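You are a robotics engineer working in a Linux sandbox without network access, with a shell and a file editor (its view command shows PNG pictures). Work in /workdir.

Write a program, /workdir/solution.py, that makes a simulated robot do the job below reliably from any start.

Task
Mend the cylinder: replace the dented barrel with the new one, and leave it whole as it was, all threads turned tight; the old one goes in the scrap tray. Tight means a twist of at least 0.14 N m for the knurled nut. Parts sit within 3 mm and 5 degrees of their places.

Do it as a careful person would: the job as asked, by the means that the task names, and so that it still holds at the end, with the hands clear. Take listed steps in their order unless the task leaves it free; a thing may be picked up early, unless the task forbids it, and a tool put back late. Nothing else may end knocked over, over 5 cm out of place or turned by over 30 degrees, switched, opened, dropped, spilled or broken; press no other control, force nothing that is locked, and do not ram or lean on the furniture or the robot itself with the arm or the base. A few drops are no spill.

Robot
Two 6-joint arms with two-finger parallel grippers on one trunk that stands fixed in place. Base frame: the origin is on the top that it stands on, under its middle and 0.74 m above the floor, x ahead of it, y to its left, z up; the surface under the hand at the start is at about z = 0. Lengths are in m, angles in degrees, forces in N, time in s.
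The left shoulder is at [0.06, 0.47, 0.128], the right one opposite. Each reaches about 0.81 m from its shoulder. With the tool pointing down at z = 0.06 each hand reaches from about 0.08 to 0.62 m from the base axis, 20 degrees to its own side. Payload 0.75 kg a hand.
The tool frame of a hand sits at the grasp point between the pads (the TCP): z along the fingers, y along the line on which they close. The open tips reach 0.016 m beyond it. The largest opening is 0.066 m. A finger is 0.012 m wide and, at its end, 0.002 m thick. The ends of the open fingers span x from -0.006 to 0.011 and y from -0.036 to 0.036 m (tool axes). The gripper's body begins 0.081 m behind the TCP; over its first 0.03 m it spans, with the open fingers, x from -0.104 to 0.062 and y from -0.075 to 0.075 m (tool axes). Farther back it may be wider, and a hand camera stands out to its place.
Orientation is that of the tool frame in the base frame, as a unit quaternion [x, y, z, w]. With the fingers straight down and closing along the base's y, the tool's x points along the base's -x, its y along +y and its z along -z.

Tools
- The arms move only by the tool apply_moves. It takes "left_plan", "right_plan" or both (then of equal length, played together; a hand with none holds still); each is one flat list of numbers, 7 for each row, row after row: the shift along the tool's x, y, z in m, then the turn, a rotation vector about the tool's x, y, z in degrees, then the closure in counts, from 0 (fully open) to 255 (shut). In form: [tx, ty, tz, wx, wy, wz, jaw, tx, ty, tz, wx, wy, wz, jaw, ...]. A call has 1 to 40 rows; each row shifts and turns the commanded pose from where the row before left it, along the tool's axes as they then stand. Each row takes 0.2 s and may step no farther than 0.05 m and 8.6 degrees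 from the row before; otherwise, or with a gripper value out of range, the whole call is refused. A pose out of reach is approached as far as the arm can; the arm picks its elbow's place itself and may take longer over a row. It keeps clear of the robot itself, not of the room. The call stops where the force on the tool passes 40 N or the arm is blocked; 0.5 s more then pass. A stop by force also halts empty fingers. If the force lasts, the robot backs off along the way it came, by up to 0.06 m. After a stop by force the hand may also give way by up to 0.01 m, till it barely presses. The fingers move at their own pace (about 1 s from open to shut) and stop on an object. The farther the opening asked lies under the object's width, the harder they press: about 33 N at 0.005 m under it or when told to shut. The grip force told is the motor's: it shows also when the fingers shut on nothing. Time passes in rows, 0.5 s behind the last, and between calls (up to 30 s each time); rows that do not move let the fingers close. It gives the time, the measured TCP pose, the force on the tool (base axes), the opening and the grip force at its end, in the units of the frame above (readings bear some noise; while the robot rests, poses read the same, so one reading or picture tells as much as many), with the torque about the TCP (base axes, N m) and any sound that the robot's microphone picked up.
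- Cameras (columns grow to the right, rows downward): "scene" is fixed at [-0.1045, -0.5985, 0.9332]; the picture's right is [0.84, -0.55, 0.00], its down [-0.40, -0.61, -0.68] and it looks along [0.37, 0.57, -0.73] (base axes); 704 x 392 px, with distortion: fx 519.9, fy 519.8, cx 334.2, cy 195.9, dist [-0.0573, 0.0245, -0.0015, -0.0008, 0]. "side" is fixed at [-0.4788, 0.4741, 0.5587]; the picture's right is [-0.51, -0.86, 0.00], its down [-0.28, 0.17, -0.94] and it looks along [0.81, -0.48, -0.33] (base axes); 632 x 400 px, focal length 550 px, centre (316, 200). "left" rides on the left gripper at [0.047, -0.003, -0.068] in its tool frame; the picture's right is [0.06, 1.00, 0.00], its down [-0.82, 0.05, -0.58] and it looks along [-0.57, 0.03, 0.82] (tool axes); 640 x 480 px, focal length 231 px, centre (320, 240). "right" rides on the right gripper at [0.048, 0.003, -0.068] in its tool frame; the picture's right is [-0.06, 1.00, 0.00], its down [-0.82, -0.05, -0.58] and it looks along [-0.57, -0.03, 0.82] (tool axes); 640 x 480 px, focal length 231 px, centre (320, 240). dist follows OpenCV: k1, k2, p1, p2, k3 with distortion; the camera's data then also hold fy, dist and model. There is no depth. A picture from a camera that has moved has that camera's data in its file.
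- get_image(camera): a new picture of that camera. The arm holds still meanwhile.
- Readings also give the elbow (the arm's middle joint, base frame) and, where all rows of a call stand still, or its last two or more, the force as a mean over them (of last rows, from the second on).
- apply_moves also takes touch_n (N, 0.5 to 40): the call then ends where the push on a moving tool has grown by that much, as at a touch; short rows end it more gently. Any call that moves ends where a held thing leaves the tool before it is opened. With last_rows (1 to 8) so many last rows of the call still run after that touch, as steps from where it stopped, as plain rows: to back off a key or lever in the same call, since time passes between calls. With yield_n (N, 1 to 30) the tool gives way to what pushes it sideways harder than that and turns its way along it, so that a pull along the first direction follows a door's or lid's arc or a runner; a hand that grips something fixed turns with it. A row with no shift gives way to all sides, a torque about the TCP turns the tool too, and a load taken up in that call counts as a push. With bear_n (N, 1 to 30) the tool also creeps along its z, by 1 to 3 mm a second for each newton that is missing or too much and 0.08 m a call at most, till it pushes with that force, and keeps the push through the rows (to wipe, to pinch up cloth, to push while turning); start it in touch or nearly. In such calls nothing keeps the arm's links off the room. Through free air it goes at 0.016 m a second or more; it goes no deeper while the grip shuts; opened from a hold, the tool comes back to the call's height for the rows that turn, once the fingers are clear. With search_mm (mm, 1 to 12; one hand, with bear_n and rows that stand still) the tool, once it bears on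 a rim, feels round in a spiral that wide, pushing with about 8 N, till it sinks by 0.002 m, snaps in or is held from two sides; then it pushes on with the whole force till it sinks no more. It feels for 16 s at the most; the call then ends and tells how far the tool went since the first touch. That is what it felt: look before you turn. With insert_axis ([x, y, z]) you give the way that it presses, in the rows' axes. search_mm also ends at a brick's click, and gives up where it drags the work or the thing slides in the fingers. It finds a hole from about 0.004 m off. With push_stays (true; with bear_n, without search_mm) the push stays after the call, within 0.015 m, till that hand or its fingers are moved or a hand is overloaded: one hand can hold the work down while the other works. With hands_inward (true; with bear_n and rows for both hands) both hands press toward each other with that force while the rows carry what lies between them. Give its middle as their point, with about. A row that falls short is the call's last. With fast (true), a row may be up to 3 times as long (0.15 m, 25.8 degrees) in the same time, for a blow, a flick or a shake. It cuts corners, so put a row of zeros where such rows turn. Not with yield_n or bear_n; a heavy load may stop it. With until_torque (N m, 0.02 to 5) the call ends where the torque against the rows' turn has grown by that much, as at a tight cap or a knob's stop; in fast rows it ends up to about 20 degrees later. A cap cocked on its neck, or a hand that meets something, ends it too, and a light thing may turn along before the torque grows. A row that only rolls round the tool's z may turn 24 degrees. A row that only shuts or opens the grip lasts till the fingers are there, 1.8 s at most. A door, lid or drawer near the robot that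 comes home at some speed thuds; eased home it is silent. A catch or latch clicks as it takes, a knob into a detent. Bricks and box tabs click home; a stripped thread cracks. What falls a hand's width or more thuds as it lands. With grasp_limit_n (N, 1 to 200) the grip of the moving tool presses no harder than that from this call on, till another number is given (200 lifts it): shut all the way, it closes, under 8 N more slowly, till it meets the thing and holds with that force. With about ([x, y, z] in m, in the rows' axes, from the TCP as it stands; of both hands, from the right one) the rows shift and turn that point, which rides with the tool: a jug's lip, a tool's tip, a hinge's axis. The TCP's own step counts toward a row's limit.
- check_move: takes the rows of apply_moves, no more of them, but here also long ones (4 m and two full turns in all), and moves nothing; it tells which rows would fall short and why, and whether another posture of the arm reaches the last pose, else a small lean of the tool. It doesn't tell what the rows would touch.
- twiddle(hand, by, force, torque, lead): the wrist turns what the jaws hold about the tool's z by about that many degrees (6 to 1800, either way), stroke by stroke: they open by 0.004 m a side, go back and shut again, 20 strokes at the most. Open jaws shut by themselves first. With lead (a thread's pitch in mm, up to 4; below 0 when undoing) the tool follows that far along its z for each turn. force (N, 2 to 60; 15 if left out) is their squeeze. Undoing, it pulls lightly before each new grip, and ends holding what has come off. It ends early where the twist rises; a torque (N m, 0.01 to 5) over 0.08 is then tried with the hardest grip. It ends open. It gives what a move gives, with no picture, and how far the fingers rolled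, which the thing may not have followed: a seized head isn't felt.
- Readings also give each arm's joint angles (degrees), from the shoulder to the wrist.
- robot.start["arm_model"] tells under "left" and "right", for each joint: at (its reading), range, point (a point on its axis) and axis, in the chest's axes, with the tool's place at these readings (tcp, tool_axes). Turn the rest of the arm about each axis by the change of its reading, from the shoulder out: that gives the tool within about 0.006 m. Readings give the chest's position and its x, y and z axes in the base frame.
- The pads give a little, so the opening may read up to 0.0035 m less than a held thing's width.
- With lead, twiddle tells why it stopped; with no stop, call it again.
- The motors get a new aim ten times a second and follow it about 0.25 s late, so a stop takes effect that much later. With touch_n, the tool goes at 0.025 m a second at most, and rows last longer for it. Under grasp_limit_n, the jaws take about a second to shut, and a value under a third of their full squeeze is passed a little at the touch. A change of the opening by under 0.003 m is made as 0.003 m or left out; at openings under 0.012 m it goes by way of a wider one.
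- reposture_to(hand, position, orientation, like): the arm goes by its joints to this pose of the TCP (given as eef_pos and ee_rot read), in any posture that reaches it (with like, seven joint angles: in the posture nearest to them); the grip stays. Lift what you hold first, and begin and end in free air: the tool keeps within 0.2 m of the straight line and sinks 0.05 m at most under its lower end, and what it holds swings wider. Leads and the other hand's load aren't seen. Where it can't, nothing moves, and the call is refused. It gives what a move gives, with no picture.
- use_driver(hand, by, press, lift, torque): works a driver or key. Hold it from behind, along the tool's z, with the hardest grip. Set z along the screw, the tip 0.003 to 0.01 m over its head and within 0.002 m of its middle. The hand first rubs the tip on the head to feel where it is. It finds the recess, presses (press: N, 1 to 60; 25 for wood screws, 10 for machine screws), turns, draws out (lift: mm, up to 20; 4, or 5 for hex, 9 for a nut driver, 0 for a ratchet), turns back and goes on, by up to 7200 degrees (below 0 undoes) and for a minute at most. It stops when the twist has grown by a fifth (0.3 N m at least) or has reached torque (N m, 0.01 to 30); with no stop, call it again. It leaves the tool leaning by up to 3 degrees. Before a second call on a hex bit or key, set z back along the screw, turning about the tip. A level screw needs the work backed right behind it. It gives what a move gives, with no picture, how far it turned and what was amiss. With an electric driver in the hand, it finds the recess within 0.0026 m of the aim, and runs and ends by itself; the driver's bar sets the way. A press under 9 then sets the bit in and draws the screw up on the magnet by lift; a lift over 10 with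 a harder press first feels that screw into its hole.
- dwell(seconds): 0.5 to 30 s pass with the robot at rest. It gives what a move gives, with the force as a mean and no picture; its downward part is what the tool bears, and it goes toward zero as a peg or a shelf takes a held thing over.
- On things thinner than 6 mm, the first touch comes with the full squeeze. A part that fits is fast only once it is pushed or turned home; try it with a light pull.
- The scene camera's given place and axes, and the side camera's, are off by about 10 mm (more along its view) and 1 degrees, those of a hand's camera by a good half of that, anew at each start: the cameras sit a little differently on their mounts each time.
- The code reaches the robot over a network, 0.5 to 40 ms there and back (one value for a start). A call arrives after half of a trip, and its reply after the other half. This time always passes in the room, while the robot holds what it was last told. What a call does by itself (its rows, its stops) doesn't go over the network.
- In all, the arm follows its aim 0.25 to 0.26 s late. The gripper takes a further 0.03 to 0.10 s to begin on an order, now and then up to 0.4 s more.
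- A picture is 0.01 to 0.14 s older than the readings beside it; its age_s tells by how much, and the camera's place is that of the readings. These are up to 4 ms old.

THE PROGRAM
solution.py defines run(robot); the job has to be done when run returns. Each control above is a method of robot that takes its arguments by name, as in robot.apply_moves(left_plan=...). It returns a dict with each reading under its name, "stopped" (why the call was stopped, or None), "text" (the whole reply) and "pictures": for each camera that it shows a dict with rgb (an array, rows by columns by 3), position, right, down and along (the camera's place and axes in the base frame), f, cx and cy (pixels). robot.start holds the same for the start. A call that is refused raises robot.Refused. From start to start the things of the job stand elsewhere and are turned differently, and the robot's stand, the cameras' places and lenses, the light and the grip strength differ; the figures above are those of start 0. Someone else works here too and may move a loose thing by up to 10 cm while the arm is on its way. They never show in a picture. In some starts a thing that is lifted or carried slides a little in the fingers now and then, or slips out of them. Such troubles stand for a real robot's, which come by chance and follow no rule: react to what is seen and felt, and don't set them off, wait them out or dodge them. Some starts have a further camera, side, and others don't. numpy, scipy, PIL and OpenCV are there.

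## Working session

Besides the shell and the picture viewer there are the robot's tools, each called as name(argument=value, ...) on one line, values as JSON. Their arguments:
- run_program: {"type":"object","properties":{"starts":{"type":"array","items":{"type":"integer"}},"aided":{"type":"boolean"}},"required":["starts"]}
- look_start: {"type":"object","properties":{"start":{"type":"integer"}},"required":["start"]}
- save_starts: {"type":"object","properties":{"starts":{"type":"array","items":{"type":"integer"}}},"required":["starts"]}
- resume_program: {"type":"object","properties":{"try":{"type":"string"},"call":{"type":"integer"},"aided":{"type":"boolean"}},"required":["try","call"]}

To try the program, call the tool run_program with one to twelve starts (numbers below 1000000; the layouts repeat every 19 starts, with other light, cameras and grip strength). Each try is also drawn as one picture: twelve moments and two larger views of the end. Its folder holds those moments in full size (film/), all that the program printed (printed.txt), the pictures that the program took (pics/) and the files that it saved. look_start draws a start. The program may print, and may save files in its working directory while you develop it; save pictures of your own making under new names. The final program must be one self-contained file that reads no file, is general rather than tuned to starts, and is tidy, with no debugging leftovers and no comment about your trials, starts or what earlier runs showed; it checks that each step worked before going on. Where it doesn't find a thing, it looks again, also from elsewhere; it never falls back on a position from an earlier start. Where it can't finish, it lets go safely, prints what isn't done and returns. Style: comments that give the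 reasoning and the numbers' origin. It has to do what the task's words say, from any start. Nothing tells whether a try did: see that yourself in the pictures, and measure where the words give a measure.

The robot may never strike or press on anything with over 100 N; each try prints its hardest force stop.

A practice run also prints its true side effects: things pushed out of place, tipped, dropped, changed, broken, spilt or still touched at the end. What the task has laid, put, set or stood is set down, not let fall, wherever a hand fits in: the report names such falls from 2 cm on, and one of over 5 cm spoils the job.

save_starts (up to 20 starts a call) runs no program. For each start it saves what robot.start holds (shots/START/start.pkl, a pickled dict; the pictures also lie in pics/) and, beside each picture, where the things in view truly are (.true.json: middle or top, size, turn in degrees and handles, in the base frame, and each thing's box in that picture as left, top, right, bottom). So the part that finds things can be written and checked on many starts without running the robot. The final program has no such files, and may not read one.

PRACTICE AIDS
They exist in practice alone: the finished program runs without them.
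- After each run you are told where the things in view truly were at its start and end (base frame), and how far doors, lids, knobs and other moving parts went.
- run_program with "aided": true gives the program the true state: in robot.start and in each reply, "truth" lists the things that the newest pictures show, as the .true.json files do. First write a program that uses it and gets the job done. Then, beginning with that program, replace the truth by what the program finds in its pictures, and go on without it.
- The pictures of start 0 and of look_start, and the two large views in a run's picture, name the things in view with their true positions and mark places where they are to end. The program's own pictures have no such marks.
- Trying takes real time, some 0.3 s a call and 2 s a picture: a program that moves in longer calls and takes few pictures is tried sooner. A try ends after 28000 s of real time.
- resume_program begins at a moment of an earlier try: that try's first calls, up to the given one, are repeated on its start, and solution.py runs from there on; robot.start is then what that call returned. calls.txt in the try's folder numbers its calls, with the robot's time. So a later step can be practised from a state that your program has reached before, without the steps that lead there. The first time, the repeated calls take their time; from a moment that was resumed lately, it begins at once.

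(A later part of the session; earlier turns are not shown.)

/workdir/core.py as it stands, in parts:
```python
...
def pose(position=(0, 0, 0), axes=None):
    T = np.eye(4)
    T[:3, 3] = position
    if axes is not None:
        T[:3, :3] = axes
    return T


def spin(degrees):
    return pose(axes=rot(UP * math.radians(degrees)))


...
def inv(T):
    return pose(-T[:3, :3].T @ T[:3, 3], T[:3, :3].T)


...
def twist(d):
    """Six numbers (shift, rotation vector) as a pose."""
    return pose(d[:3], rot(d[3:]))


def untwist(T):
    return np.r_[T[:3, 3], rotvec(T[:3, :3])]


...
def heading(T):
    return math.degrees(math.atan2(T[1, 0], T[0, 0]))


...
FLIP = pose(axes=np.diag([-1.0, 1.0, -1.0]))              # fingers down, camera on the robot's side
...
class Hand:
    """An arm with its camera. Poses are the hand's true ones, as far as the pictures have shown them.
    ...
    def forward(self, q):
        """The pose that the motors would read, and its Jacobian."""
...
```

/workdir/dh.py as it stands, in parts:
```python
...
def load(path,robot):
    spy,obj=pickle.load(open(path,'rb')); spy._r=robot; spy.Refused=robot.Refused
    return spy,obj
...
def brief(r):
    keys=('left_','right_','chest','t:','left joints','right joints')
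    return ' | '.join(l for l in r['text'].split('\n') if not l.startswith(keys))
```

```bash
cd /workdir && sed -n 150,165p src/p5_things.py; sed -n 1,22p src/p6_plan.py; cat dh.py; for s in 0 7; do echo == $s; wc -l runs/016_start$s/log.txt; done; cut -c1-230 runs/016_start7/log.txt | tail -120
```

```text
            xy = xy[(np.linalg.norm(xy - view.camera[:2, 3], axis=1) < 1.3 * view.camera[2, 3]) & ~taken[cell_of(xy)]]
            poses = np.repeat(turns[None], len(xy), 0)
            poses[:, :, :2, 3], poses[:, :, 2, 3] = xy[:, None], part.foot
            poses = poses.reshape(-1, 4, 4)
            scores = scan(pic, view.camera, points, ways, poses, 2)
            for _ in range(4):
                T = poses[scores.argmax()]
                scores[np.linalg.norm(poses[:, :2, 3] - T[:2, 3], axis=1) < part.radius] = 0
                T = self.sight(view, part, self.on_floor(part, T))[1]
                fits = sorted((self.sight(other, part, T, 3) for other in views), key=first)[-2:]
                best = max(best, (sum(map(first, fits)) / len(fits), self.on_floor(part, fits[-1][1])), key=first)
        return best
# ---------------------------------------------------------------- choosing grasps, spots and routes

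TURNS = np.arange(0, 360, 15)
SPINS = np.array([spin(turn) for turn in TURNS])
TILTS = (0, 15, -15, 25, -25, 35, -35)   # about the line on which the fingers close: to reach farther, or past the cylinder
MARGINS = {5: math.inf, 10: 4.0, 20: 1.0, 30: 0.3}   # what it costs to come nearer than so many mm to anything

# The gripper's body as the data sheet gives it, and the camera's housing as measured in pictures.
BODY = np.array([(x, y, -81) for x in np.linspace(-104, 62, 12) for y in np.linspace(-75, 75, 11)]
                + [(x, y, -50) for x in (47, 58, 70) for y in (-22, -7, 7, 22)]) * MM


def hand_points(gap):
    finger = np.r_[FINGER_OUTLINE, (FINGER_OUTLINE + np.roll(FINGER_OUTLINE, 1, 0)) / 2] + [0, gap / 2, 0]
    return np.r_[finger, finger * [1, -1, 1], BODY]


def headroom(skyline, tools, points):
    """How far each tool pose could sink before one of its points meets the skyline."""
    world = points @ tools[:, :3, :3].transpose(0, 2, 1) + tools[:, None, :3, 3]
    return (world[..., 2] - skyline[cell_of(world)]).min(1)

"""dev harness: call counting, checkpoints"""
import sys; sys.path.insert(0,'/workdir')
from core import *
import pickle, os, time
np.set_printoptions(precision=4,suppress=True,linewidth=200)
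class Spy:
    def __init__(s,robot,n=0):
        s._r=robot; s.n=n; s.start=robot.start; s.Refused=robot.Refused; s.truth=robot.start.get('truth'); s.log=[]
    def __getattr__(s,k):
        if k.startswith('_'): raise AttributeError(k)
        f=getattr(s._r,k)
        def g(**a):
            s.n+=1
            r=f(**a)
            if r.get('truth'): s.truth=r['truth']
            s.log.append((s.n,k,a,{x:y for x,y in r.items() if x!='pictures'}))
            return r
        return g
    def __getstate__(s): return {'n':s.n,'start':s.start,'log':s.log,'truth':s.truth}
    def __setstate__(s,d): s.__dict__.update(d)
def save(name,robot,obj):
    pickle.dump((robot,obj),open(name+'.pkl','wb')); print('CHECKPOINT',name,'call',robot.n)
def load(path,robot):
    spy,obj=pickle.load(open(path,'rb')); spy._r=robot; spy.Refused=robot.Refused
    return spy,obj
def things(tr,name): return [t for t in tr if t['name']==name]
def brief(r):
    keys=('left_','right_','chest','t:','left joints','right joints')
    return ' | '.join(l for l in r['text'].split('\n') if not l.startswith(keys))
== 0
148 runs/016_start0/log.txt
== 7
276 runs/016_start7/log.txt
316 t642   STOP left {'touch_n': 6} stopped in row 2 (left hand): the force on the tool changed by as much as was asked; the comman F [0.9, -3.7, 1.2] Mz -0.01
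316 t642 SAY the fingers touched something on their way to the nut 4; looking again
316 t642  RECOVER 0.0327
318 t644  SURVEY
320 t647    locate left True 0.71 [-0.8 -0.7 0.3|-0.1 -0.0 -0.0]
322 t654    locate left True 0.72 [0.1 0.2 0.4|0.1 -0.1 0.0]
324 t662    locate left True 0.86 [0.1 0.0 -0.2|0.0 -0.0 0.0]
326 t665    locate left True 0.79 [0.1 -0.2 -0.5|0.0 0.0 0.0]
328 t668    locate left True 0.79 [0.0 -0.5 0.6|-0.0 -0.0 -0.1]
328 t668  surveyed ['(0.253 -0.254 0.0000 -78)', '(0.272 0.334 0.0000 88)'] (0.243 0.017 0.0000 -1) (0.003 -0.002 0.0000 0)
328 t668    confirm nut 4 True 0.85 [0.0 0.0 0.0|0.0 0.0 0.0] True rise 0.0
328 t668  TAKE nut 4 left turn 270 tilt 0 (0.266 -0.006 0.1600 -1)
332 t674    locate left True 0.87 [-0.1 -0.3 0.0|-0.0 -0.1 0.0]
332 t674    confirm nut 4 True 0.89 [0.0 0.0 0.0|0.0 0.0 0.0] True rise 0.0
365 t752    hold 0.94 [-2.0 -0.0 2.8|-0.1 0.1 0.0] 0.0209
365 t752    locate left True 0.81 [-0.3 -0.3 0.2|0.0 -0.0 -0.1]
365 t752  taken 0.0209 33.2
365 t752  PUT nut 4 to one side 
368 t759    hold 0.91 [-0.4 0.0 0.3|-0.0 -0.4 -0.0] 0.0209
368 t759    tray blue True [3.0 -0.3 0.0|0.0 0.0 0.1]
370 t763    hold 0.98 [0.6 0.0 -0.8|-0.1 -0.6 -0.0] 0.0209
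373 t766   STOP left {'touch_n': 3.5} stopped in row 3 (left hand): the force on the tool changed by as much as was asked; the comman F [1.1, -0.9, -2.3] Mz 0.01
374 t768   lowered False [-3.9 2.1 7.1|0.4 1.0 -0.1] (0.244 0.304 0.0055 -16)
377 t771    hold 0.92 [-0.7 -0.0 1.1|-0.0 0.6 0.0] 0.0209
377 t771    tray blue True [0.4 -0.1 0.0|0.0 0.0 -0.1]
379 t775    hold 0.99 [0.5 -0.0 -0.8|-0.1 -0.8 -0.0] 0.0209
382 t778   STOP left {'touch_n': 3.5} stopped in row 7 (left hand): the force on the tool changed by as much as was asked; the comman F [0.4, -0.2, 1.5] Mz -0.02
382 t778   lowered True [1.1 -0.8 -0.8|0.5 0.4 0.1] (0.244 0.307 0.0055 -16)
385 t781    confirm nut 4 True 0.90 [-0.3 0.8 0.4|0.0 0.0 0.0] False (0.244 0.306 0.0051 74)
385 t781 STEP 4 end cover to one side
385 t781  TAKE end cover left turn 270 tilt 0 (0.243 0.017 0.1400 -1)
389 t789    locate left True 0.76 [-0.4 0.3 0.3|0.0 -0.0 0.0]
389 t789    confirm end cover True 0.78 [0.0 0.0 0.1|0.0 0.0 0.0] True rise 0.1
391 t791    locate left True 0.80 [0.1 0.0 -0.1|0.0 -0.1 0.1]
391 t791    confirm end cover True 0.83 [0.0 0.0 -0.1|0.0 0.0 0.0] True rise 0.0
400 t802    hold 0.77 [0.4 0.0 -1.4|0.2 -0.1 -0.1] 0.0597
400 t802    locate left True 0.78 [-0.0 -0.3 0.5|0.0 -0.1 0.1]
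400 t802  taken 0.0597 33.6
400 t802  PUT end cover to one side 
404 t808    hold 0.79 [-0.0 -0.0 -0.0|-0.2 0.1 -0.0] 0.0597
404 t808    locate left True 0.66 [-0.8 -0.3 0.1|0.3 -0.1 0.1]
406 t812    hold 0.75 [0.1 -0.0 -0.0|0.2 0.1 0.1] 0.0597
406 t812    locate left False 0.64 [0.0 0.0 0.0|-0.0 -0.0 -0.0]
408 t815   STOP left {'touch_n': 3.5} stopped in row 5 (left hand): the force on the tool changed by as much as was asked; the comman F [0.9, -1.2, 1.8] Mz -0.01
408 t815   lowered True [0.8 2.0 -1.2|-0.2 0.1 0.2] (0.185 0.180 0.0065 -91)
411 t818    locate left False 0.64 [0.0 0.0 0.0|0.0 -0.0 -0.0]
411 t818    confirm end cover True 0.74 [0.4 0.2 0.1|0.0 0.0 -0.1] False (0.187 0.179 0.0055 -1)
411 t818 STEP 5 dented barrel into the scrap tray
411 t818  TAKE dented barrel right turn 90 tilt 15 (0.243 0.017 0.0700 -1)
416 t831    locate right True 0.87 [0.5 -0.7 -0.5|0.1 0.3 0.1]
416 t831    confirm dented barrel True 0.90 [0.0 0.0 0.6|0.0 0.0 0.0] True rise 0.6
418 t834    locate right True 0.86 [0.4 -0.4 0.4|-0.1 0.1 -0.1]
418 t834    confirm dented barrel True 0.91 [0.0 0.0 -0.5|0.0 0.0 0.0] True rise 0.1
419 t835   STOP right {} stopped in row 3 (right hand): the force on the tool passed its limit at 47 N (the readings are F [-0.3, 0.6, 8.0] Mz -0.23
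419 t835 SAY stopped in row 3 (right hand): the force on the tool passed its limit at 47 N (the readings are from after the stop); the commanded pose is now the measured one; looking again
419 t835  RECOVER 0.0657
421 t838  SURVEY
423 t841    locate right True 0.88 [0.3 0.4 -0.4|-0.1 -0.0 -0.0]
427 t854    locate right True 0.88 [0.4 -0.4 -1.0|-0.0 0.0 -0.1]
431 t859    locate right True 0.89 [0.4 0.2 0.0|-0.1 0.0 -0.0]
431 t859  surveyed ['(0.254 -0.258 0.0000 -78)', '(0.270 0.333 0.0000 87)'] (0.243 0.017 0.0000 -1) (0.001 -0.003 0.0000 -1)
431 t859    confirm dented barrel True 0.93 [0.0 0.0 0.5|0.0 0.0 0.0] True rise 0.6
431 t859  TAKE dented barrel right turn 90 tilt 25 (0.243 0.017 0.0706 -1)
434 t865    locate right True 0.84 [0.6 -0.4 0.3|-0.1 -0.1 -0.1]
434 t865    confirm dented barrel True 0.92 [0.0 0.0 -0.4|0.0 0.0 0.0] True rise 0.2
436 t866    locate right True 0.88 [0.0 -0.4 -0.2|-0.1 -0.1 -0.1]
436 t866    confirm dented barrel True 0.93 [0.0 0.0 -0.1|0.0 0.0 0.0] True rise 0.1
452 t883    settle False 12 [1.0 0.6 0.9|-0.1 0.1 -0.2]
454 t890   STOP right {'touch_n': 12} stopped in row 21 (right hand): the force on the tool changed by as much as was asked; the comm F [1.4, 4.0, 3.2] Mz 0.01
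455 t890    hold 0.78 [-1.2 -0.0 -0.7|-0.1 5.2 0.0] 0.0521
455 t890  taken 0.0521 32.6
455 t890  PUT dented barrel into the scrap tray 
459 t897    hold 0.65 [2.8 -0.0 -0.3|-0.2 -20.8 0.1] 0.0521
459 t897    tray red True [-1.6 1.6 0.0|0.0 0.0 -0.6]
461 t900    hold 0.78 [1.3 0.0 -0.5|0.1 -2.8 -0.0] 0.0521
469 t911    settle True 8 [0.8 0.5 -0.1|-0.1 -0.6 0.3]
470 t913   STOP right {'touch_n': 3.5} stopped in row 6 (right hand): the force on the tool changed by as much as was asked; the comma F [0.2, 0.1, 3.8] Mz 0.04
470 t913   lowered True [-5.3 -2.6 -0.7|-0.7 0.2 0.4] (0.254 -0.258 0.0055 41)
473 t916    confirm dented barrel True 0.82 [-0.6 0.2 -0.2|0.0 0.0 0.0] False (0.251 -0.263 0.0047 -47)
473 t916 STEP 6 new barrel onto the cylinder
473 t916  TAKE new barrel right turn 60 tilt 25 (0.143 0.093 0.0000 0)
478 t923    locate right True 0.89 [0.5 -0.2 -0.8|-0.1 0.1 -0.0]
478 t923    confirm new barrel False 0.41 [0.0 0.0 0.0|0.0 0.0 0.0] False (0.143 0.093 0.0000 0)
478 t923 SAY the new barrel is not where it was; looking again
478 t923  RECOVER 0.0661
480 t925  SURVEY
486 t938    locate right True 0.89 [0.6 0.2 0.0|-0.1 0.2 0.1]
488 t940    locate right True 0.87 [-0.0 -0.0 -0.5|-0.0 0.1 0.0]
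490 t940    locate right True 0.86 [-0.2 0.1 -0.2|-0.0 0.0 0.0]
490 t940  surveyed ['(0.254 -0.259 0.0000 -78)', '(0.270 0.333 0.0000 87)'] (0.243 0.017 0.0000 -1) (0.001 -0.003 0.0000 0)
490 t940    confirm new barrel True 0.88 [-0.3 -1.5 -1.5|0.0 0.0 -0.0] False (0.142 0.091 -0.0015 0)
490 t940  TAKE new barrel right turn 60 tilt 25 (0.142 0.091 -0.0015 0)
493 t943    locate right True 0.86 [-0.2 -0.1 -0.2|0.0 0.0 0.0]
493 t943    confirm new barrel True 0.88 [-0.5 -0.7 -0.8|0.0 0.0 -0.0] False (0.142 0.090 -0.0023 0)
495 t944    locate right True 0.87 [-0.2 0.3 -0.2|-0.1 0.1 0.0]
495 t944    confirm new barrel True 0.86 [0.1 0.6 -0.5|0.0 0.0 -0.0] False (0.142 0.091 -0.0029 0)
515 t970    settle False 20 [238.8 -206.9 -825.3|176.6 -4.5 12.0]
532 t1033    settle False 12 [251.6 -306.0 -268.6|-5.3 82.7 60.2]
533 t1035 SAY the fingers did not close on the new barrel; looking again
533 t1035  RECOVER 0.0
534 t1037 SAY the right hand cannot reach [ 0.236 -0.358  0.209]; looking again
534 t1037  RECOVER 0.0661
535 t1038 SAY the right hand cannot reach [ 0.235 -0.358  0.209]; looking again
535 t1038  RECOVER 0.0661
536 t1039 SAY the right hand cannot reach [ 0.235 -0.358  0.21 ]; looking again
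536 t1039  RECOVER 0.0661
537 t1040 SAY the right hand cannot reach [ 0.235 -0.358  0.21 ]; looking again
537 t1040 Traceback (most recent call last):
  File "/workdir/dev.py", line 52, in go
    try: job.mend();log('END')
         ~~~~~~~~^^
  File "/workdir/core.py", line 1533, in mend
    self.persist(*self.steps[0])
    ~~~~~~~~~~~~^^^^^^^^^^^^^^^^
  File "/workdir/dev.py", line 14, in g
    r=f(s,*a,**k)
  File "/workdir/core.py", line 1512, in persist
    raise Trouble(f"gave up on the {part.name}")
core.Trouble: gave up on the new barrel
```

```bash
cd /workdir && cat > an3.py <<'EOF'
from dh import *
import sys
def show(run,a,b,hand=None,text=False):
    L=pickle.load(open(f'/workdir/runs/{run}/calls.pkl','rb'))
    for n,k,arg,r in L:
        if not a<=n<=b: continue
        if k!='apply_moves': print(n,k,arg);continue
        h='left' if 'left_plan' in arg else 'right'
        rows=np.array(arg[h+'_plan']).reshape(-1,7)
        T=np.eye(4)
        for row in rows: T=T@twist(np.r_[row[:3],np.radians(row[3:6])])
        d=untwist(T)
        print(n,h[0],'t%.1f'%r['t'],len(rows),{k:v for k,v in arg.items() if 'plan' not in k},'sum',np.round(d[:3]*1e3,1),np.round(np.degrees(d[3:]),1),'pos',np.round(np.array(r[h+'_eef_pos'])*1e3,1),'q',np.array(r[h+'_joint angles'])[[0,1,3,4,5,6]],'F',r[h+'_force'],(r['stopped'] or '')[:30])
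        if text: print('     ',brief(r)[:600])
if __name__=='__main__': show(sys.argv[1],int(sys.argv[2]),int(sys.argv[3]),text=len(sys.argv)>4)
EOF
python3 an3.py 016_start7 494 512; python3 an3.py 016_start7 416 420 t
```

```text
494 r t943.6 21 {} sum [-455.8  109.2  -91.6] [ 18.5 -62.3  33.8] pos [ 134.8 -130.4  400.4] q [ 76.2   8.4  43.8   2.9 125.5 -27.5] F [-2.1, -7.2, -8.6] 
495 get_image {'camera': 'right'}
496 r t944.8 21 {} sum [-274.1  202.9 -224.8] [-30.9 -58.7 100.5] pos [133.6 -91.7 411. ] q [ 76.7  15.9  30.2   5.5 125.3 -20.3] F [-1.1, -8.6, -9.9] 
497 r t945.6 24 {} sum [-115.2  152.2 -158.7] [-11.9 -78.2  92.5] pos [133.6 -91.2 411.6] q [ 76.7  16.1  29.9   5.5 125.3 -20.2] F [-2.2, -8.3, -10.7] 
498 r t950.3 21 {} sum [ 130.7  195.3 -143.8] [-83.8 -38.4   4. ] pos [ -25.8 -273.   530.6] q [ 53.5 -32.4 104.5 103.5 106.5  -8.6] F [-0.1, -0.5, -4.4] 
499 r t955.6 36 {} sum [ 187.7  301.7 -170.6] [-107.5   19.5  -11.8] pos [  11.2 -463.1  724.2] q [ 76.6 -42.2  98.5 165.8  86.6  -3.5] F [1.1, 0.3, -4.3] 
500 r t956.6 40 {} sum [ 242.9  289.2 -117. ] [-96.1 -32.2 -82.3] pos [  42.5 -468.2  742.2] q [ 66.8 -40.3  94.7 175.2  84.6   5.4] F [-1.2, -2.0, -5.6] 
501 r t958.1 8 {} sum [ 66.1 -10.6  95.2] [  4.8   5.8 -13.2] pos [  19.9 -511.5  766.3] q [ 62.  -42.2  87.5 175.4  79.3   3.9] F [0.1, 1.2, -4.4] 
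502 r t959.1 40 {} sum [-236.8 -218.7   20.5] [  45.4   16.2 -119.7] pos [  36.  -492.7  775.5] q [ 72.1 -41.1  87.5 175.3  74.7  -5.6] F [-0.1, -0.9, 1.2] 
503 r t959.8 15 {} sum [132.7 152.9 166. ] [-12.2  19.9 -49.9] pos [  37.4 -492.2  775.8] q [ 73.7 -41.   87.5 175.4  74.7  -7.8] F [1.4, -2.7, -2.0] 
504 r t960.6 40 {} sum [362.   23.3  21.1] [-39.8  16.2 -87.5] pos [  33.1 -491.1  774.8] q [ 76.8 -40.9  87.6 173.6  74.8  -9.4] F [1.9, -0.1, 4.1] 
505 r t961.3 18 {} sum [-394.5   -1.4  138.5] [ 29.5 -45.1 -72.4] pos [  33.  -490.9  774.8] q [ 76.8 -40.9  87.6 173.6  74.8  -9.5] F [-0.8, 0.2, 2.4] 
506 r t962.1 40 {} sum [-381.8  120.3 -104.9] [  8.4 -47.1 -35.7] pos [  37.  -490.2  770.5] q [ 74.6 -40.9  88.5 175.   76.5  -6. ] F [-0.9, 0.9, 4.1] 
507 r t963.0 21 {} sum [-257.6   71.7   59.9] [ 23.5 -93.  -76.7] pos [  22.1 -466.4  780.8] q [ 76.3 -41.5  88.3 168.3  68.2 -15.8] F [1.3, 0.0, -3.8] 
508 r t963.9 40 {} sum [ 395.2   18.6 -238.3] [-97.8 -15.5 -62.1] pos [  17.3 -483.2  768.1] q [ 77.6 -42.4  90.1 168.3  73.8 -13.6] F [-1.5, 1.8, 5.1] 
509 r t964.8 12 {} sum [ 221.8  230.1 -185.9] [-50.   -2.5   8.2] pos [  23.3 -499.9  756.3] q [ 78.1 -46.7  94.9 171.   73.3 -15.8] F [-1.3, 1.3, 4.4] 
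510 r t965.8 40 {} sum [ -50.2  506.2 -148.3] [-117.3  -47.5  -29.8] pos [  25.8 -502.1  773.7] q [ 78.5 -45.3  90.5 171.6  69.3 -14.3] F [-0.1, -2.2, -7.0] 
511 r t966.5 15 {} sum [-48.9 148.7 244.2] [-53.7 -13.   18.5] pos [  34.5 -504.6  784.7] q [ 74.3 -45.2  88.4 175.2  65.4 -11. ] F [-1.3, -2.0, -5.5] 
512 r t967.3 40 {} sum [-152.3 -277.9 -371.9] [-36.6 131.1 -38.2] pos [  35.2 -506.7  779.8] q [ 75.5 -45.2  89.3 175.3  67.8 -11.2] F [-1.2, 0.1, 4.6] 
416 get_image {'camera': 'right'}
417 r t833.5 9 {} sum [-22.9  65.5 148.5] [ 0.9 -3.3 -2.6] pos [225.8 -11.  175.1] q [ 68.   16.4  79.5   5.6  70.4 -25.7] F [1.4, 1.4, 2.9] 
      
418 get_image {'camera': 'right'}
419 r t834.6 3 {} sum [-37.2  -3.   16.1] [1.4 0.9 2.4] pos [225.8  -7.  174.9] q [ 68.7  18.7  75.7   4.1  74.2 -18.9] F [-0.3, 0.6, 8.0] stopped in row 3 (right hand):
      stops so far: 1, the hardest at 47 N | stopped in row 3 (right hand): the force on the tool passed its limit at 47 N (the readings are from after the stop); the commanded pose is now the measured one
420 r t836.0 2 {} sum [0. 0. 0.] [0. 0. 0.] pos [225.9  -7.1 174.5] q [ 68.7  18.6  75.9   4.1  73.9 -19. ] F [0.3, 1.3, 0.1] 
      stops so far: 1, the hardest at 47 N
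```

```bash
cd /workdir && cat > an4.py <<'EOF'
from dh import *
import sys,collections
c=collections.Counter()
for s in (0,3,4,7):
    L=pickle.load(open(f'/workdir/runs/016_start{s}/calls.pkl','rb'))
    for n,k,arg,r in L:
        if k=='apply_moves':
            import re
            t=re.sub(r'[-\d.]+','#',brief(r))
            t=re.sub(r'stops so far: #, the hardest at # N( \| )?','',t).replace('left','H').replace('right','H')
            c[t]+=1
for t,n in c.most_common(): print(n,t[:700])
EOF
python3 an4.py; python3 an3.py 016_start7 411 436
```

```text
943 
38 H hand out of reach, approached as far as the arm can: row # (row #: the arm would meet the robot's body; short by # m and # degrees)
38 stopped in row # (H hand): the force on the tool changed by as much as was asked; the commanded pose now lies on the row's line, as far along as the tool got
24 H hand out of reach, approached as far as the arm can: row # (row #: joint # at its end (# is at the shoulder); short by # m and # degrees) | 
16 H hand out of reach, approached as far as the arm can: row # (row #: the arm would meet the robot's body; short by # m and # degrees) | 
3 stopped in row # (H hand): the force on the tool passed its limit at # N (the readings are from after the stop); the commanded pose is now the measured one
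2 H hand out of reach, approached as far as the arm can: row # (row #: joint # at its end (# is at the shoulder); short by # m and # degrees)
411 get_image {'camera': 'left'}
412 l t819.9 4 {} sum [  8.   -1.6 -54.6] [ 0.1  0.3 -0.1] pos [176.3 197.4  94.2] q [ 67.8  -3.8 121.1  -1.6  65.5 -21. ] F [-0.2, -0.3, -5.1] 
413 l t824.8 22 {} sum [ 273.5  150.9 -191.6] [  9.2  -0.3 -89.2] pos [320.3 463.5 299.3] q [ -2.2 -13.8  91.5   5.  107.9  -1.1] F [-5.5, -1.1, -6.1] 
414 r t825.7 2 {} sum [0. 0. 0.] [0. 0. 0.] pos [ 341.4 -407.2  258.5] q [ 13.1 -12.5  97.9  -0.9  95.7  14.3] F [-0.3, -0.4, 0.3] 
415 r t831.1 24 {} sum [ 57.  341.9 -59. ] [-10.6  -9.6 -90.9] pos [294.1 -63.7 309.4] q [ 57.2  20.4  46.7   6.8 103.7 -30.2] F [-5.2, -9.0, -8.2] 
416 get_image {'camera': 'right'}
417 r t833.5 9 {} sum [-22.9  65.5 148.5] [ 0.9 -3.3 -2.6] pos [225.8 -11.  175.1] q [ 68.   16.4  79.5   5.6  70.4 -25.7] F [1.4, 1.4, 2.9] 
418 get_image {'camera': 'right'}
419 r t834.6 3 {} sum [-37.2  -3.   16.1] [1.4 0.9 2.4] pos [225.8  -7.  174.9] q [ 68.7  18.7  75.7   4.1  74.2 -18.9] F [-0.3, 0.6, 8.0] stopped in row 3 (right hand):
420 r t836.0 2 {} sum [0. 0. 0.] [0. 0. 0.] pos [225.9  -7.1 174.5] q [ 68.7  18.6  75.9   4.1  73.9 -19. ] F [0.3, 1.3, 0.1] 
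421 r t837.9 7 {} sum [ 81.6 -94.7 -56. ] [ 8.4 -3.1 29.9] pos [ 317.1 -102.7  199.5] q [55.   7.6 87.1  0.  70.7 -2. ] F [-0.8, -0.8, -3.7] 
422 r t841.2 14 {} sum [   6.9  102.6 -128.4] [ 9.4 12.6 58.3] pos [207.6 -84.4 335.2] q [ 70.4  16.3  46.9  -3.  115.7  71.3] F [-2.4, -9.5, -7.1] 
423 get_image {'camera': 'right'}
424 r t848.2 32 {} sum [ 13.8 -75.7   3.5] [  1.1   0.2 148.6] pos [ 190.7 -153.5  325.6] q [  68.8   -0.1   71.3   -2.1  108.9 -140.7] F [3.5, 6.7, 5.5] 
425 get_image {'camera': 'right'}
426 r t854.1 31 {} sum [-113.1   44.1    2.9] [   0.7   -1.5 -170.3] pos [ 124.2 -232.3  324.6] q [ 76.9 -18.1  90.2  -2.5 108.7  27.3] F [2.0, 5.0, 4.4] 
427 get_image {'camera': 'right'}
428 r t857.1 12 {} sum [-132.9  -99.3   16.5] [0.2 3.  4.1] pos [ 284.6 -203.2  314.7] q [ 51.    2.2  70.6  -2.1 109.8   5.7] F [-3.5, -5.7, -5.2] 
429 get_image {'camera': 'right'}
430 r t859.4 9 {} sum [-47.5  52.  -17.2] [ 0.6  0.2 45.4] pos [ 284.7 -132.5  328.1] q [ 57.3  17.5  46.6  -2.3 119.2  57. ] F [-4.6, -8.7, -8.1] 
431 get_image {'camera': 'right'}
432 r t861.0 2 {} sum [0. 0. 0.] [0. 0. 0.] pos [ 284.6 -132.4  328.4] q [ 57.3  17.5  46.5  -2.3 119.2  57. ] F [-3.5, -7.6, -6.4] 
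433 r t864.6 15 {} sum [ 87.7 128.7  89.9] [-25.3 -13.6 -88. ] pos [200.5  -7.2 228.8] q [ 67.4  12.9  75.7  14.4  75.  -22.8] F [2.5, 4.4, 3.6] 
434 get_image {'camera': 'right'}
435 r t866.4 6 {} sum [-10.1 -28.6  69.8] [ 5.6 -3.6 -4.6] pos [220.   27.2 168.8] q [ 68.3  17.8  80.9  11.7  59.  -27.3] F [0.8, -0.9, 1.5] 
436 get_image {'camera': 'right'}
```

```bash
cd /workdir && cat > an4.py <<'EOF'
from dh import *
import sys,collections
for s in (0,3,4,7):
    L=pickle.load(open(f'/workdir/runs/016_start{s}/calls.pkl','rb'))
    c=0
    for n,k,arg,r in L:
        if k=='apply_moves' and 'out of reach' in r['text']:
            c+=1
            h='left' if 'left_plan' in arg else 'right'
            if c<5: print(s,n,brief(r)[:250],r[h+'_joint angles'],r['stopped'])
print(L[5][3].keys()); print(L[5][3]['text'])
EOF
python3 an4.py; python3 an3.py 016_start7 1 32
```

```text
0 8 right hand out of reach, approached as far as the arm can: row 27 (row 27: the arm would meet the robot's body; short by 0.004 m and 6.0 degrees) [76.6, -18.7, 0.0, 91.3, -2.0, 108.9, 28.4] None
0 19 left hand out of reach, approached as far as the arm can: row 27 (row 27: the arm would meet the robot's body; short by 0.002 m and 3.0 degrees) [76.5, -18.1, 0.0, 90.9, -3.0, 109.6, 31.2] None
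0 32 left hand out of reach, approached as far as the arm can: row 7 (row 7: joint 6 at its end (1 is at the shoulder); short by 0.001 m and 8.0 degrees) [70.3, 18.7, 0.0, 74.9, -3.3, 88.9, -174.4] None
3 8 right hand out of reach, approached as far as the arm can: row 24 (row 24: the arm would meet the robot's body; short by 0.002 m and 3.0 degrees) [76.7, -17.1, 0.0, 90.4, -4.3, 106.0, 13.8] None
3 19 left hand out of reach, approached as far as the arm can: row 29 (row 29: the arm would meet the robot's body; short by 0.004 m and 5.0 degrees) [76.7, -20.3, 0.0, 92.1, 0.7, 105.9, 46.3] None
3 227 left hand out of reach, approached as far as the arm can: row 12 (row 12: the arm would meet the robot's body; short by 0.017 m and 0.0 degrees) [76.6, -29.9, 0.0, 122.8, 1.0, 84.6, -12.0] None
3 228 left hand out of reach, approached as far as the arm can: row 1 (row 1: the arm would meet the robot's body; short by 0.021 m and 1.0 degrees) [76.9, -29.9, 0.0, 123.1, 1.0, 84.6, -11.8] None
4 19 left hand out of reach, approached as far as the arm can: row 29 (row 29: the arm would meet the robot's body; short by 0.002 m and 3.0 degrees) [76.8, -19.1, 0.0, 90.7, 2.9, 109.8, 44.3] None
4 27 right hand out of reach, approached as far as the arm can: row 24 (row 24: the arm would meet the robot's body; short by 0.017 m and 3.0 degrees) [76.5, 11.9, 0.0, 78.6, -0.7, 89.2, -13.4] None
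4 30 right hand out of reach, approached as far as the arm can: row 1 (row 1: the arm would meet the robot's body; short by 0.005 m and 0.0 degrees) [76.6, 14.2, 0.0, 76.2, 0.0, 89.3, -15.8] None
4 32 right hand out of reach, approached as far as the arm can: row 1 (row 1: the arm would meet the robot's body; short by 0.003 m and 0.0 degrees) [76.7, 14.3, 0.0, 76.1, 0.0, 89.3, -15.8] None
7 8 right hand out of reach, approached as far as the arm can: row 26 (row 26: the arm would meet the robot's body; short by 0.003 m and 6.0 degrees) [76.6, -18.1, 0.0, 90.6, -2.4, 108.4, 25.2] None
7 19 left hand out of reach, approached as far as the arm can: row 28 (row 28: the arm would meet the robot's body; short by 0.003 m and 6.0 degrees) [76.9, -19.1, 0.0, 91.5, -1.7, 108.4, 39.8] None
7 250 left hand out of reach, approached as far as the arm can: row 21 (row 21: the arm would meet the robot's body; short by 0.011 m and 2.0 degrees) [76.7, 22.4, 0.0, 47.1, -6.0, 111.1, -10.8] None
7 388 left hand out of reach, approached as far as the arm can: row 17 (row 17: the arm would meet the robot's body; short by 0.011 m and 3.0 degrees) [76.7, 16.7, 0.0, 66.6, -5.0, 98.4, -9.3] None
dict_keys(['stopped', 'text', 't', 'left_eef_pos', 'left_ee_rot', 'left_force', 'left_moment', 'left_finger_gap', 'left_gripper_force', 'left_joint angles', 'left_elbow', 'right_eef_pos', 'right_ee_rot', 'right_force', 'right_moment', 'right_finger_gap', 'right_gripper_force', 'right_joint angles', 'right_elbow', "right joints allow a turn about the tool's z of", 'chest position', 'chest axes', 'truth'])
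t: 14.4
left_eef_pos: [0.3017, 0.4726, 0.3145]
left_ee_rot: [-0.002, 1.0, -0.01, -0.01]
left_force: [-0.4, 0.5, 0.4]
left_moment: [-0.01, 0.07, 0.01]
left_finger_gap: 0.0661
left_gripper_force: 0.1
left_joint angles: [-1.6, -19.2, 0.0, 93.1, 1.2, 107.2, -1.1]
left_elbow: [0.0172, 0.469, 0.431]
right_eef_pos: [0.1911, -0.1558, 0.3222]
right_ee_rot: [0.966, 0.257, 0.012, 0.018]
right_force: [2.1, 6.9, 5.0]
right_moment: [-0.14, 0.01, -0.01]
right_finger_gap: 0.0661
right_gripper_force: 0.0
right_joint angles: [68.7, -0.3, 0.0, 72.2, -2.5, 108.9, -141.9]
right_elbow: [0.0809, -0.416, 0.4278]
right joints allow a turn about the tool's z of: [310.0, -30.0]
chest position: [0.0001, -0.0, 0.1279]
chest axes: [[1.0, 0.0, 0.0], [0.0, 1.0, 0.0], [0.0, 0.0, 1.0]]
1 get_image {'camera': 'right'}
2 get_image {'camera': 'left'}
3 l t4.5 19 {} sum [-37.2 353.5  20.1] [0.7 0.9 0. ] pos [301.4 472.3 316.2] q [ -1.5 -19.3  92.9   1.2 107.3  -1.1] F [0.4, -0.7, 2.8] 
4 r t6.4 7 {} sum [ 98.9 107.7  16. ] [ 0.3  0.1 -0. ] pos [209.7 -68.4 316. ] q [ 69.6  20.1  45.   -0.1 115.7  69.4] F [-3.4, -9.7, -8.0] 
5 get_image {'camera': 'right'}
6 r t14.4 32 {} sum [ 18.6 -92.9 -10.6] [ -3.   -0.7 150.3] pos [ 191.1 -155.8  322.2] q [  68.7   -0.3   72.2   -2.5  108.9 -141.9] F [2.1, 6.9, 5.0] 
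7 get_image {'camera': 'right'}
8 r t20.2 31 {} sum [-114.1   38.9    2.2] [   0.9   -0.5 -170. ] pos [ 124.7 -232.4  322.3] q [ 76.6 -18.1  90.6  -2.4 108.4  25.2] F [1.5, 5.4, 3.4] 
9 get_image {'camera': 'right'}
10 r t23.2 12 {} sum [-129.3 -103.1   11.1] [0.4 2.2 6.1] pos [ 282.1 -202.2  316.5] q [ 51.6   1.6  71.   -2.5 109.3   6. ] F [-4.8, -6.0, -5.9] 
11 get_image {'camera': 'right'}
12 r t25.6 9 {} sum [-52.1  49.  -16.1] [ 1.1  1.  45.6] pos [ 287.6 -131.7  329.9] q [ 57.2  19.   43.9  -2.7 120.8  56.7] F [-3.8, -7.4, -6.9] 
13 get_image {'camera': 'right'}
14 r t29.6 17 {} sum [ -57.3 -270.6   87.8] [-2.8  0.2 -0.1] pos [ 343.1 -406.2  257.5] q [ 13.3 -12.   97.6  -0.9  95.8  14.3] F [4.7, 2.2, 2.9] 
15 l t34.6 22 {} sum [  98.1 -404.6    0.5] [-1.1 -1.8 -0.2] pos [204.1  68.5 318.2] q [ 70.7  19.6  45.4  -1.1 115.5  70.4] F [-3.5, 9.7, -7.3] 
16 get_image {'camera': 'left'}
17 l t42.6 32 {} sum [12.6 92.5 -7.5] [   0.9    0.7 -151.2] pos [192.1 155.8 321.5] q [  68.    -0.6   72.6   -1.5  108.2 -141. ] F [1.8, -6.3, 5.3] 
18 get_image {'camera': 'left'}
19 l t48.9 31 {} sum [-112.1  -39.9    1.5] [ -0.9  -1.2 169.3] pos [120.3 236.3 322.1] q [ 76.9 -19.1  91.5  -1.7 108.4  39.8] F [1.5, -3.9, 3.3] 
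20 get_image {'camera': 'left'}
21 l t52.3 14 {} sum [-138.6  105.4   12.6] [-0.   2.3  6.2] pos [291.9 243.9 315. ] q [ 45.   -3.   76.8  -1.2 108.4   2.2] F [-4.7, 3.7, -6.7] 
22 get_image {'camera': 'left'}
23 l t54.9 10 {} sum [-71.3 -76.1 -12.9] [ -1.1   0.5 -45.2] pos [295.9 140.9 323.1] q [ 55.   16.9  48.6  -1.4 118.   56.9] F [-5.5, 9.0, -6.9] 
24 get_image {'camera': 'left'}
25 l t61.9 2 {} sum [0. 0. 0.] [0. 0. 0.] pos [295.5 139.7 323.3] q [ 55.2  17.3  48.   -1.5 118.4  56.9] F [-4.9, 7.7, -7.7] 
26 l t65.3 14 {} sum [ 100.1 -120.9   99.4] [ 0.3 -2.4 91.3] pos [200.1  20.9 216.9] q [ 73.3  25.   57.   -1.5 100.2 -15.5] F [-1.9, 8.8, -2.3] 
27 l t66.4 3 {} sum [-22.8  11.   12.1] [-0.1 -1.5 -0.1] pos [209.1  -0.4 204.9] q [ 72.9  29.5  51.9  -1.2  99.4 -15.8] F [-4.2, 8.9, -4.9] 
28 get_image {'camera': 'left'}
29 l t67.5 2 {} sum [7.  6.1 4.3] [-0.1  1.9 -0. ] pos [215.5   2.8 203.8] q [ 72.2  29.6  52.   -1.6  99.7 -16.6] F [-0.1, 0.9, 0.9] 
30 l t68.6 7 {'touch_n': 6} sum [ 2.  -0.3 10.8] [-0.3 -2.5  0. ] pos [216.7   3.2 199.4] q [ 72.   29.7  52.7  -1.5  99.1 -16.9] F [2.7, -8.3, 4.8] stopped in row 2 (left hand): 
31 l t69.5 2 {} sum [0. 0. 0.] [0. 0. 0.] pos [216.5   2.3 192.7] q [ 72.   29.6  54.2  -1.2  97.7 -16.9] F [2.3, -12.4, 2.7] 
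32 l t70.9 4 {} sum [-5.2 -0.4 -9.8] [ 0.4 -0.  -0. ] pos [217.    0.7 212. ] q [ 72.   29.6  50.4  -1.1 100.2 -16.9] F [-3.9, 8.5, -4.3] 
```

```bash
cd /workdir && cut -c1-200 runs/016_start4/log.txt | head -70; python3 - <<'EOF'
from dh import *
import glob
for f in ['016_start0/step0','016_start3/step1','016_start4/step0','016_start7/step1']:
    spy,job=pickle.load(open(f'runs/{f}.pkl','rb'))
    for h in job.hands:
        print(f,h.name,np.round(h.errors[:3]*1e3,1),np.round(np.degrees(h.errors[3:12]),2))
    print(job.bench.stand[:3,3],heading(job.bench.stand))
print(spy.start['arm_model']['right'])
EOF
```

```text
2 t0  SURVEY
5 t6    place right True soft 0.7
7 t14    locate right True 0.90 [5.3 3.8 -0.2|-0.5 -0.2 -0.0]
9 t21    locate right True 0.92 [2.0 2.2 -0.7|-0.0 0.1 -0.1]
11 t25    locate right True 0.83 [1.2 1.2 1.1|-0.0 0.2 -0.0]
13 t28    locate right True 0.90 [0.8 0.6 -0.6|-0.2 -0.1 -0.0]
16 t37    place left True soft 0.6
18 t45    locate left True 0.86 [-3.7 2.9 0.5|0.2 0.3 0.0]
20 t52    locate left True 0.87 [1.6 -3.0 -1.5|0.1 0.1 0.0]
22 t55    locate left True 0.78 [0.9 -0.2 -0.9|0.1 -0.0 -0.1]
24 t58    locate left True 0.86 [1.0 -0.9 -0.6|0.1 -0.0 -0.0]
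24 t58  surveyed ['(0.095 -0.208 0.0000 87)', '(0.180 0.297 0.0000 -86)'] (0.179 -0.023 0.0000 3) (-0.008 -0.008 0.0000 2)
24 t58   search new barrel 0.88 (0.275 0.132 0.0000 0)
24 t58 STEP 0 nut 1 to one side
24 t58  TAKE nut 1 right turn 90 tilt 0 (0.158 -0.047 0.1600 3)
29 t76    locate right True 0.87 [2.2 0.3 0.4|-0.4 -0.1 -0.0]
29 t76    confirm nut 1 True 0.94 [0.0 0.0 0.0|0.0 0.0 0.0] True rise 0.0
41 t86    settle False 12 [2.3 -1.2 -0.8|0.2 0.1 0.4]
63 t154    hold 0.84 [-0.6 0.0 0.9|-0.1 0.1 0.0] 0.0208
63 t154    locate right True 0.94 [1.6 -0.2 -0.1|-0.2 0.0 0.0]
63 t154  taken 0.0208 33.1
63 t154  PUT nut 1 to one side 
66 t164    hold 0.98 [-0.1 -0.1 0.1|-0.0 -0.5 0.0] 0.0208
68 t168    hold 0.85 [0.1 -0.0 -0.2|-0.0 0.1 -0.0] 0.0208
71 t172   STOP right {'touch_n': 3.5} stopped in row 5 (right hand): the force on the tool changed by as much as was asked; the comma F [-1.0, -2.0, -0.4] Mz -0.02
71 t172   lowered True [-2.3 -3.3 -1.4|-0.2 0.1 -0.1] (0.230 -0.190 0.0015 18)
74 t174    confirm nut 1 True 0.72 [-0.1 -0.5 0.3|0.0 0.0 -0.0] False (0.228 -0.194 0.0004 -71)
74 t174 STEP 1 nut 2 to one side
74 t174  TAKE nut 2 right turn 90 tilt 0 (0.201 0.001 0.1600 3)
79 t182    locate right True 0.88 [0.8 0.0 0.0|-0.3 -0.1 -0.0]
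79 t182    confirm nut 2 True 0.91 [0.0 0.0 0.0|0.0 0.0 0.0] True rise 0.0
82 t186   STOP right {'touch_n': 6} stopped in row 3 (right hand): the force on the tool changed by as much as was asked; the comma F [2.0, 6.9, 3.1] Mz -0.03
82 t186 SAY the fingers touched something on their way to the nut 2; looking again
82 t186  RECOVER 0.0327
84 t188  SURVEY
87 t193    locate right True 0.91 [0.4 0.4 -0.1|-0.1 -0.0 0.0]
89 t200    locate right True 0.89 [1.3 0.2 0.0|-0.3 0.0 0.1]
91 t206    locate right True 0.90 [0.1 -0.4 -0.0|-0.1 0.1 0.0]
93 t208    locate right True 0.92 [0.6 0.5 0.4|-0.1 0.1 0.0]
95 t211    locate right True 0.82 [0.6 -0.0 -0.2|-0.2 -0.1 0.0]
95 t211  surveyed ['(0.095 -0.207 0.0000 86)', '(0.180 0.295 0.0000 -86)'] (0.179 -0.023 0.0000 3) (-0.006 -0.008 0.0000 2)
95 t211    confirm nut 2 True 0.97 [0.0 0.0 0.0|0.0 0.0 0.0] True rise 0.0
95 t211  TAKE nut 2 right turn 90 tilt 0 (0.201 0.001 0.1600 3)
99 t218    locate right True 0.86 [0.8 0.1 0.0|-0.2 -0.1 -0.1]
99 t218    confirm nut 2 True 0.88 [0.0 0.0 0.9|0.0 0.0 0.0] True rise 0.9
113 t232    settle True 9 [0.4 0.2 0.2|0.1 0.1 0.0]
137 t294   STOP right {'touch_n': 12} stopped in row 3 (right hand): the force on the tool changed by as much as was asked; the comma F [1.0, 3.7, 9.7] Mz -0.03
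137 t294 SAY the nut 2 does not come off; looking again
137 t294  RECOVER 0.0208
139 t296  SURVEY
142 t305    locate right True 0.89 [0.5 0.4 -0.0|-0.1 -0.0 -0.1]
144 t312    locate right True 0.88 [1.4 0.6 -0.2|-0.3 -0.0 0.0]
146 t319    locate right True 0.87 [0.0 -0.0 -0.2|-0.1 0.1 -0.0]
148 t323    locate right True 0.88 [0.6 0.5 0.5|-0.0 0.1 0.1]
150 t326    locate right True 0.86 [0.7 0.1 -0.4|-0.2 -0.1 -0.0]
150 t326  surveyed ['(0.092 -0.207 0.0000 87)', '(0.182 0.295 0.0000 -86)'] (0.179 -0.023 0.0000 3) (-0.006 -0.009 0.0000 2)
150 t326    confirm nut 2 True 0.98 [0.0 0.0 -1.8|0.0 0.0 0.0] True rise 4.2
150 t326  TAKE nut 2 right turn 90 tilt 0 (0.201 0.001 0.1642 3)
154 t332    locate right True 0.80 [0.8 0.1 0.2|-0.2 -0.0 -0.0]
154 t332    confirm nut 2 True 0.92 [0.0 0.0 0.6|0.0 0.0 0.0] True rise 4.8
158 t336   STOP right {'touch_n': 6} stopped in row 2 (right hand): the force on the tool changed by as much as was asked; the comma F [2.3, 9.0, 3.3] Mz 0.02
158 t336 SAY the fingers touched something on their way to the nut 2; looking again
158 t336  RECOVER 0.0327
160 t338  SURVEY
162 t342    locate right True 0.88 [0.5 0.3 0.2|-0.2 0.0 -0.1]
164 t349    locate right True 0.86 [0.9 0.5 -0.3|-0.3 -0.0 0.0]
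166 t356    locate right True 0.88 [0.0 0.0 -0.5|-0.1 0.0 -0.0]
168 t360    locate right True 0.88 [0.5 0.4 0.4|-0.0 0.1 0.1]
170 t362    locate right True 0.87 [0.7 0.1 -0.3|-0.2 -0.1 -0.0]
170 t362  surveyed ['(0.093 -0.207 0.0000 87)', '(0.182 0.294 0.0000 -86)'] (0.179 -0.023 0.0000 3) (-0.005 -0.009 0.0000 2)
016_start0/step0 left [  3.2 -14.5  -1.1] [-0.11  0.31  1.6  -0.17 -0.38 -0.59  2.62 -1.71 -3.94]
016_start0/step0 right [  4.  -18.2   0. ] [-0.07 -0.1   0.63 -0.16  0.01  0.15  2.04 -2.18  1.34]
[0.2402 0.0635 0.    ] 0.9976164273360664
016_start3/step1 left [20.8 17.5 -0.5] [ 0.13 -0.3  -3.1   0.28  0.13  0.42 -0.56  1.18 -0.7 ]
016_start3/step1 right [8.5 9.8 0.6] [ 0.06  0.16 -1.66 -2.26 -0.27 -0.12  3.96  1.09 -2.34]
[0.2555 0.1293 0.    ] -3.1060049092197914
016_start4/step0 right [ 2.5 -5.5 -0.6] [ 0.05  0.18  2.24  1.   -0.11 -0.56 -0.67  1.08  2.94]
016_start4/step0 left [-17.9 -10.6  -1.4] [ 0.11 -0.13  2.53  0.09  0.11 -0.2  -2.82 -1.59 -3.92]
[ 0.1793 -0.023   0.    ] 3.1695303751709982
016_start7/step1 left [ 9.4 -0.1 -1.3] [ 0.25  0.16 -0.4   0.38 -0.26 -0.38  1.4  -0.96 -1.67]
016_start7/step1 right [ 3.1 -5.3 -1.3] [ 0.05  0.03 -0.7  -0.87 -0.21 -0.07  2.05 -0.98 -0.75]
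[0.2431 0.0173 0.    ] -1.1480514853594954
{'at': [49.99, 10.49, 0.0, 56.3, -0.08, 113.87, 49.9], 'range': [[-175.0, 175.0], [-104.0, 70.0], [0.0, 0.0], [2.0, 178.0], [-175.0, 175.0], [-105.0, 126.0], [-175.0, 175.0]], 'point': [[0.06, -0.47, -0.048], [0.06, -0.47, 0.0], [0.06, -0.47, 0.0], [0.1328, -0.3833, 0.2842], [0.2509, -0.2425, 0.363], [0.31, -0.1721, 0.4024], [0.3094, -0.1731, 0.2977]], 'axis': [[0.0, 0.0, 1.0], [-0.7659, 0.6429, 0.0], [0.0, 0.0, 0.0], [-0.7659, 0.6429, 0.0], [0.5909, 0.7039, 0.3941], [-0.7656, 0.6433, -0.0012], [-0.0065, -0.0096, -0.9999]], 'slides': [False, False, False, False, False, False, False], 'tcp': [0.3088, -0.1741, 0.2027], 'tool_axes': [[-1.0, -0.0002, 0.0057], [-0.0003, 1.0, -0.0096], [-0.0057, -0.0096, -0.9999]]}
```

View /workdir/start0/pics/000_side.png

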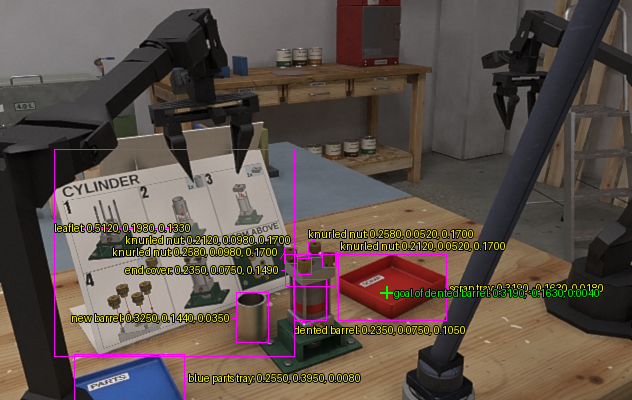

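```bash
cd /workdir
cat > solution.py <<'EOF'
import sys; sys.path.insert(0,'/workdir')
from dh import *
def run(robot):
    f=open('probe.txt','w')
    for name in ('right','left'):
        h=Hand(robot,name)
        T0=h.forward(h.q)[0]
        for r in (0.2,0.33,0.46,0.53):
          for z in (0.05,0.18):
            for w in (74,76,77,78,80,85,95):
                if name=='left' and (r!=0.46 or z!=0.18): continue
                a=math.radians(w)
                T=pose((0.06+r*math.cos(a),h.side*(0.47-r*math.sin(a)),z))@spin(-h.side*w)@FLIP
                d=untwist(inv(T0)@T)
                rep=robot.check_move(**{name+'_plan':[float(x) for x in [*d[:3],*np.degrees(d[3:]),0]]})
                print(name,r,z,w,np.round(T[:3,3],3),rep['text'].replace('\n',' | '),file=f,flush=True)
    print(rep.keys())
EOF
```

```text
(no output)
```

run_program(starts=[4], aided=true)

```text
start 4: the program ran to its end; ended at 2 s after 63 calls; force stops 0; side effects: none; picture: runs/017_start4/film.png
truly, at the start (base frame, m): new barrel middle [0.29, 0.124, 0.035], turned -133.0 degrees; end cover middle [0.185, -0.025, 0.149], turned -90.0 degrees; knurled nut middle [0.162, -0.002, 0.17], turned -90.0 degrees; knurled nut middle [0.208, -0.002, 0.17], turned -90.0 degrees; knurled nut middle [0.162, -0.048, 0.17], turned -90.0 degrees; knurled nut middle [0.208, -0.048, 0.17], turned -90.0 degrees; dented barrel middle [0.185, -0.025, 0.105], turned -90.0 degrees; scrap tray top [0.089, -0.203, 0.004], turned -96.0 degrees; leaflet middle [0.484, -0.139, 0.133], turned -88.0 degrees; scrap tray middle [0.089, -0.203, 0.018], turned -96.0 degrees; blue parts tray middle [0.205, 0.295, 0.008], turned -90.0 degrees
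truly, at the end (base frame, m): new barrel middle [0.29, 0.124, 0.035], turned -133.0 degrees; end cover middle [0.185, -0.025, 0.149], turned -90.0 degrees; knurled nut middle [0.162, -0.002, 0.17], turned -90.0 degrees; knurled nut middle [0.208, -0.002, 0.17], turned -90.0 degrees; knurled nut middle [0.162, -0.048, 0.17], turned -90.0 degrees; knurled nut middle [0.208, -0.048, 0.17], turned -90.0 degrees; dented barrel middle [0.185, -0.025, 0.105], turned -90.0 degrees; scrap tray top [0.089, -0.203, 0.004], turned -96.0 degrees; leaflet middle [0.484, -0.139, 0.133], turned -88.0 degrees; scrap tray middle [0.089, -0.203, 0.018], turned -96.0 degrees; blue parts tray middle [0.205, 0.295, 0.008], turned -90.0 degrees
dict_keys(['stopped', 'text', 'left hand would fall short', 'truth', 'pictures'])
```

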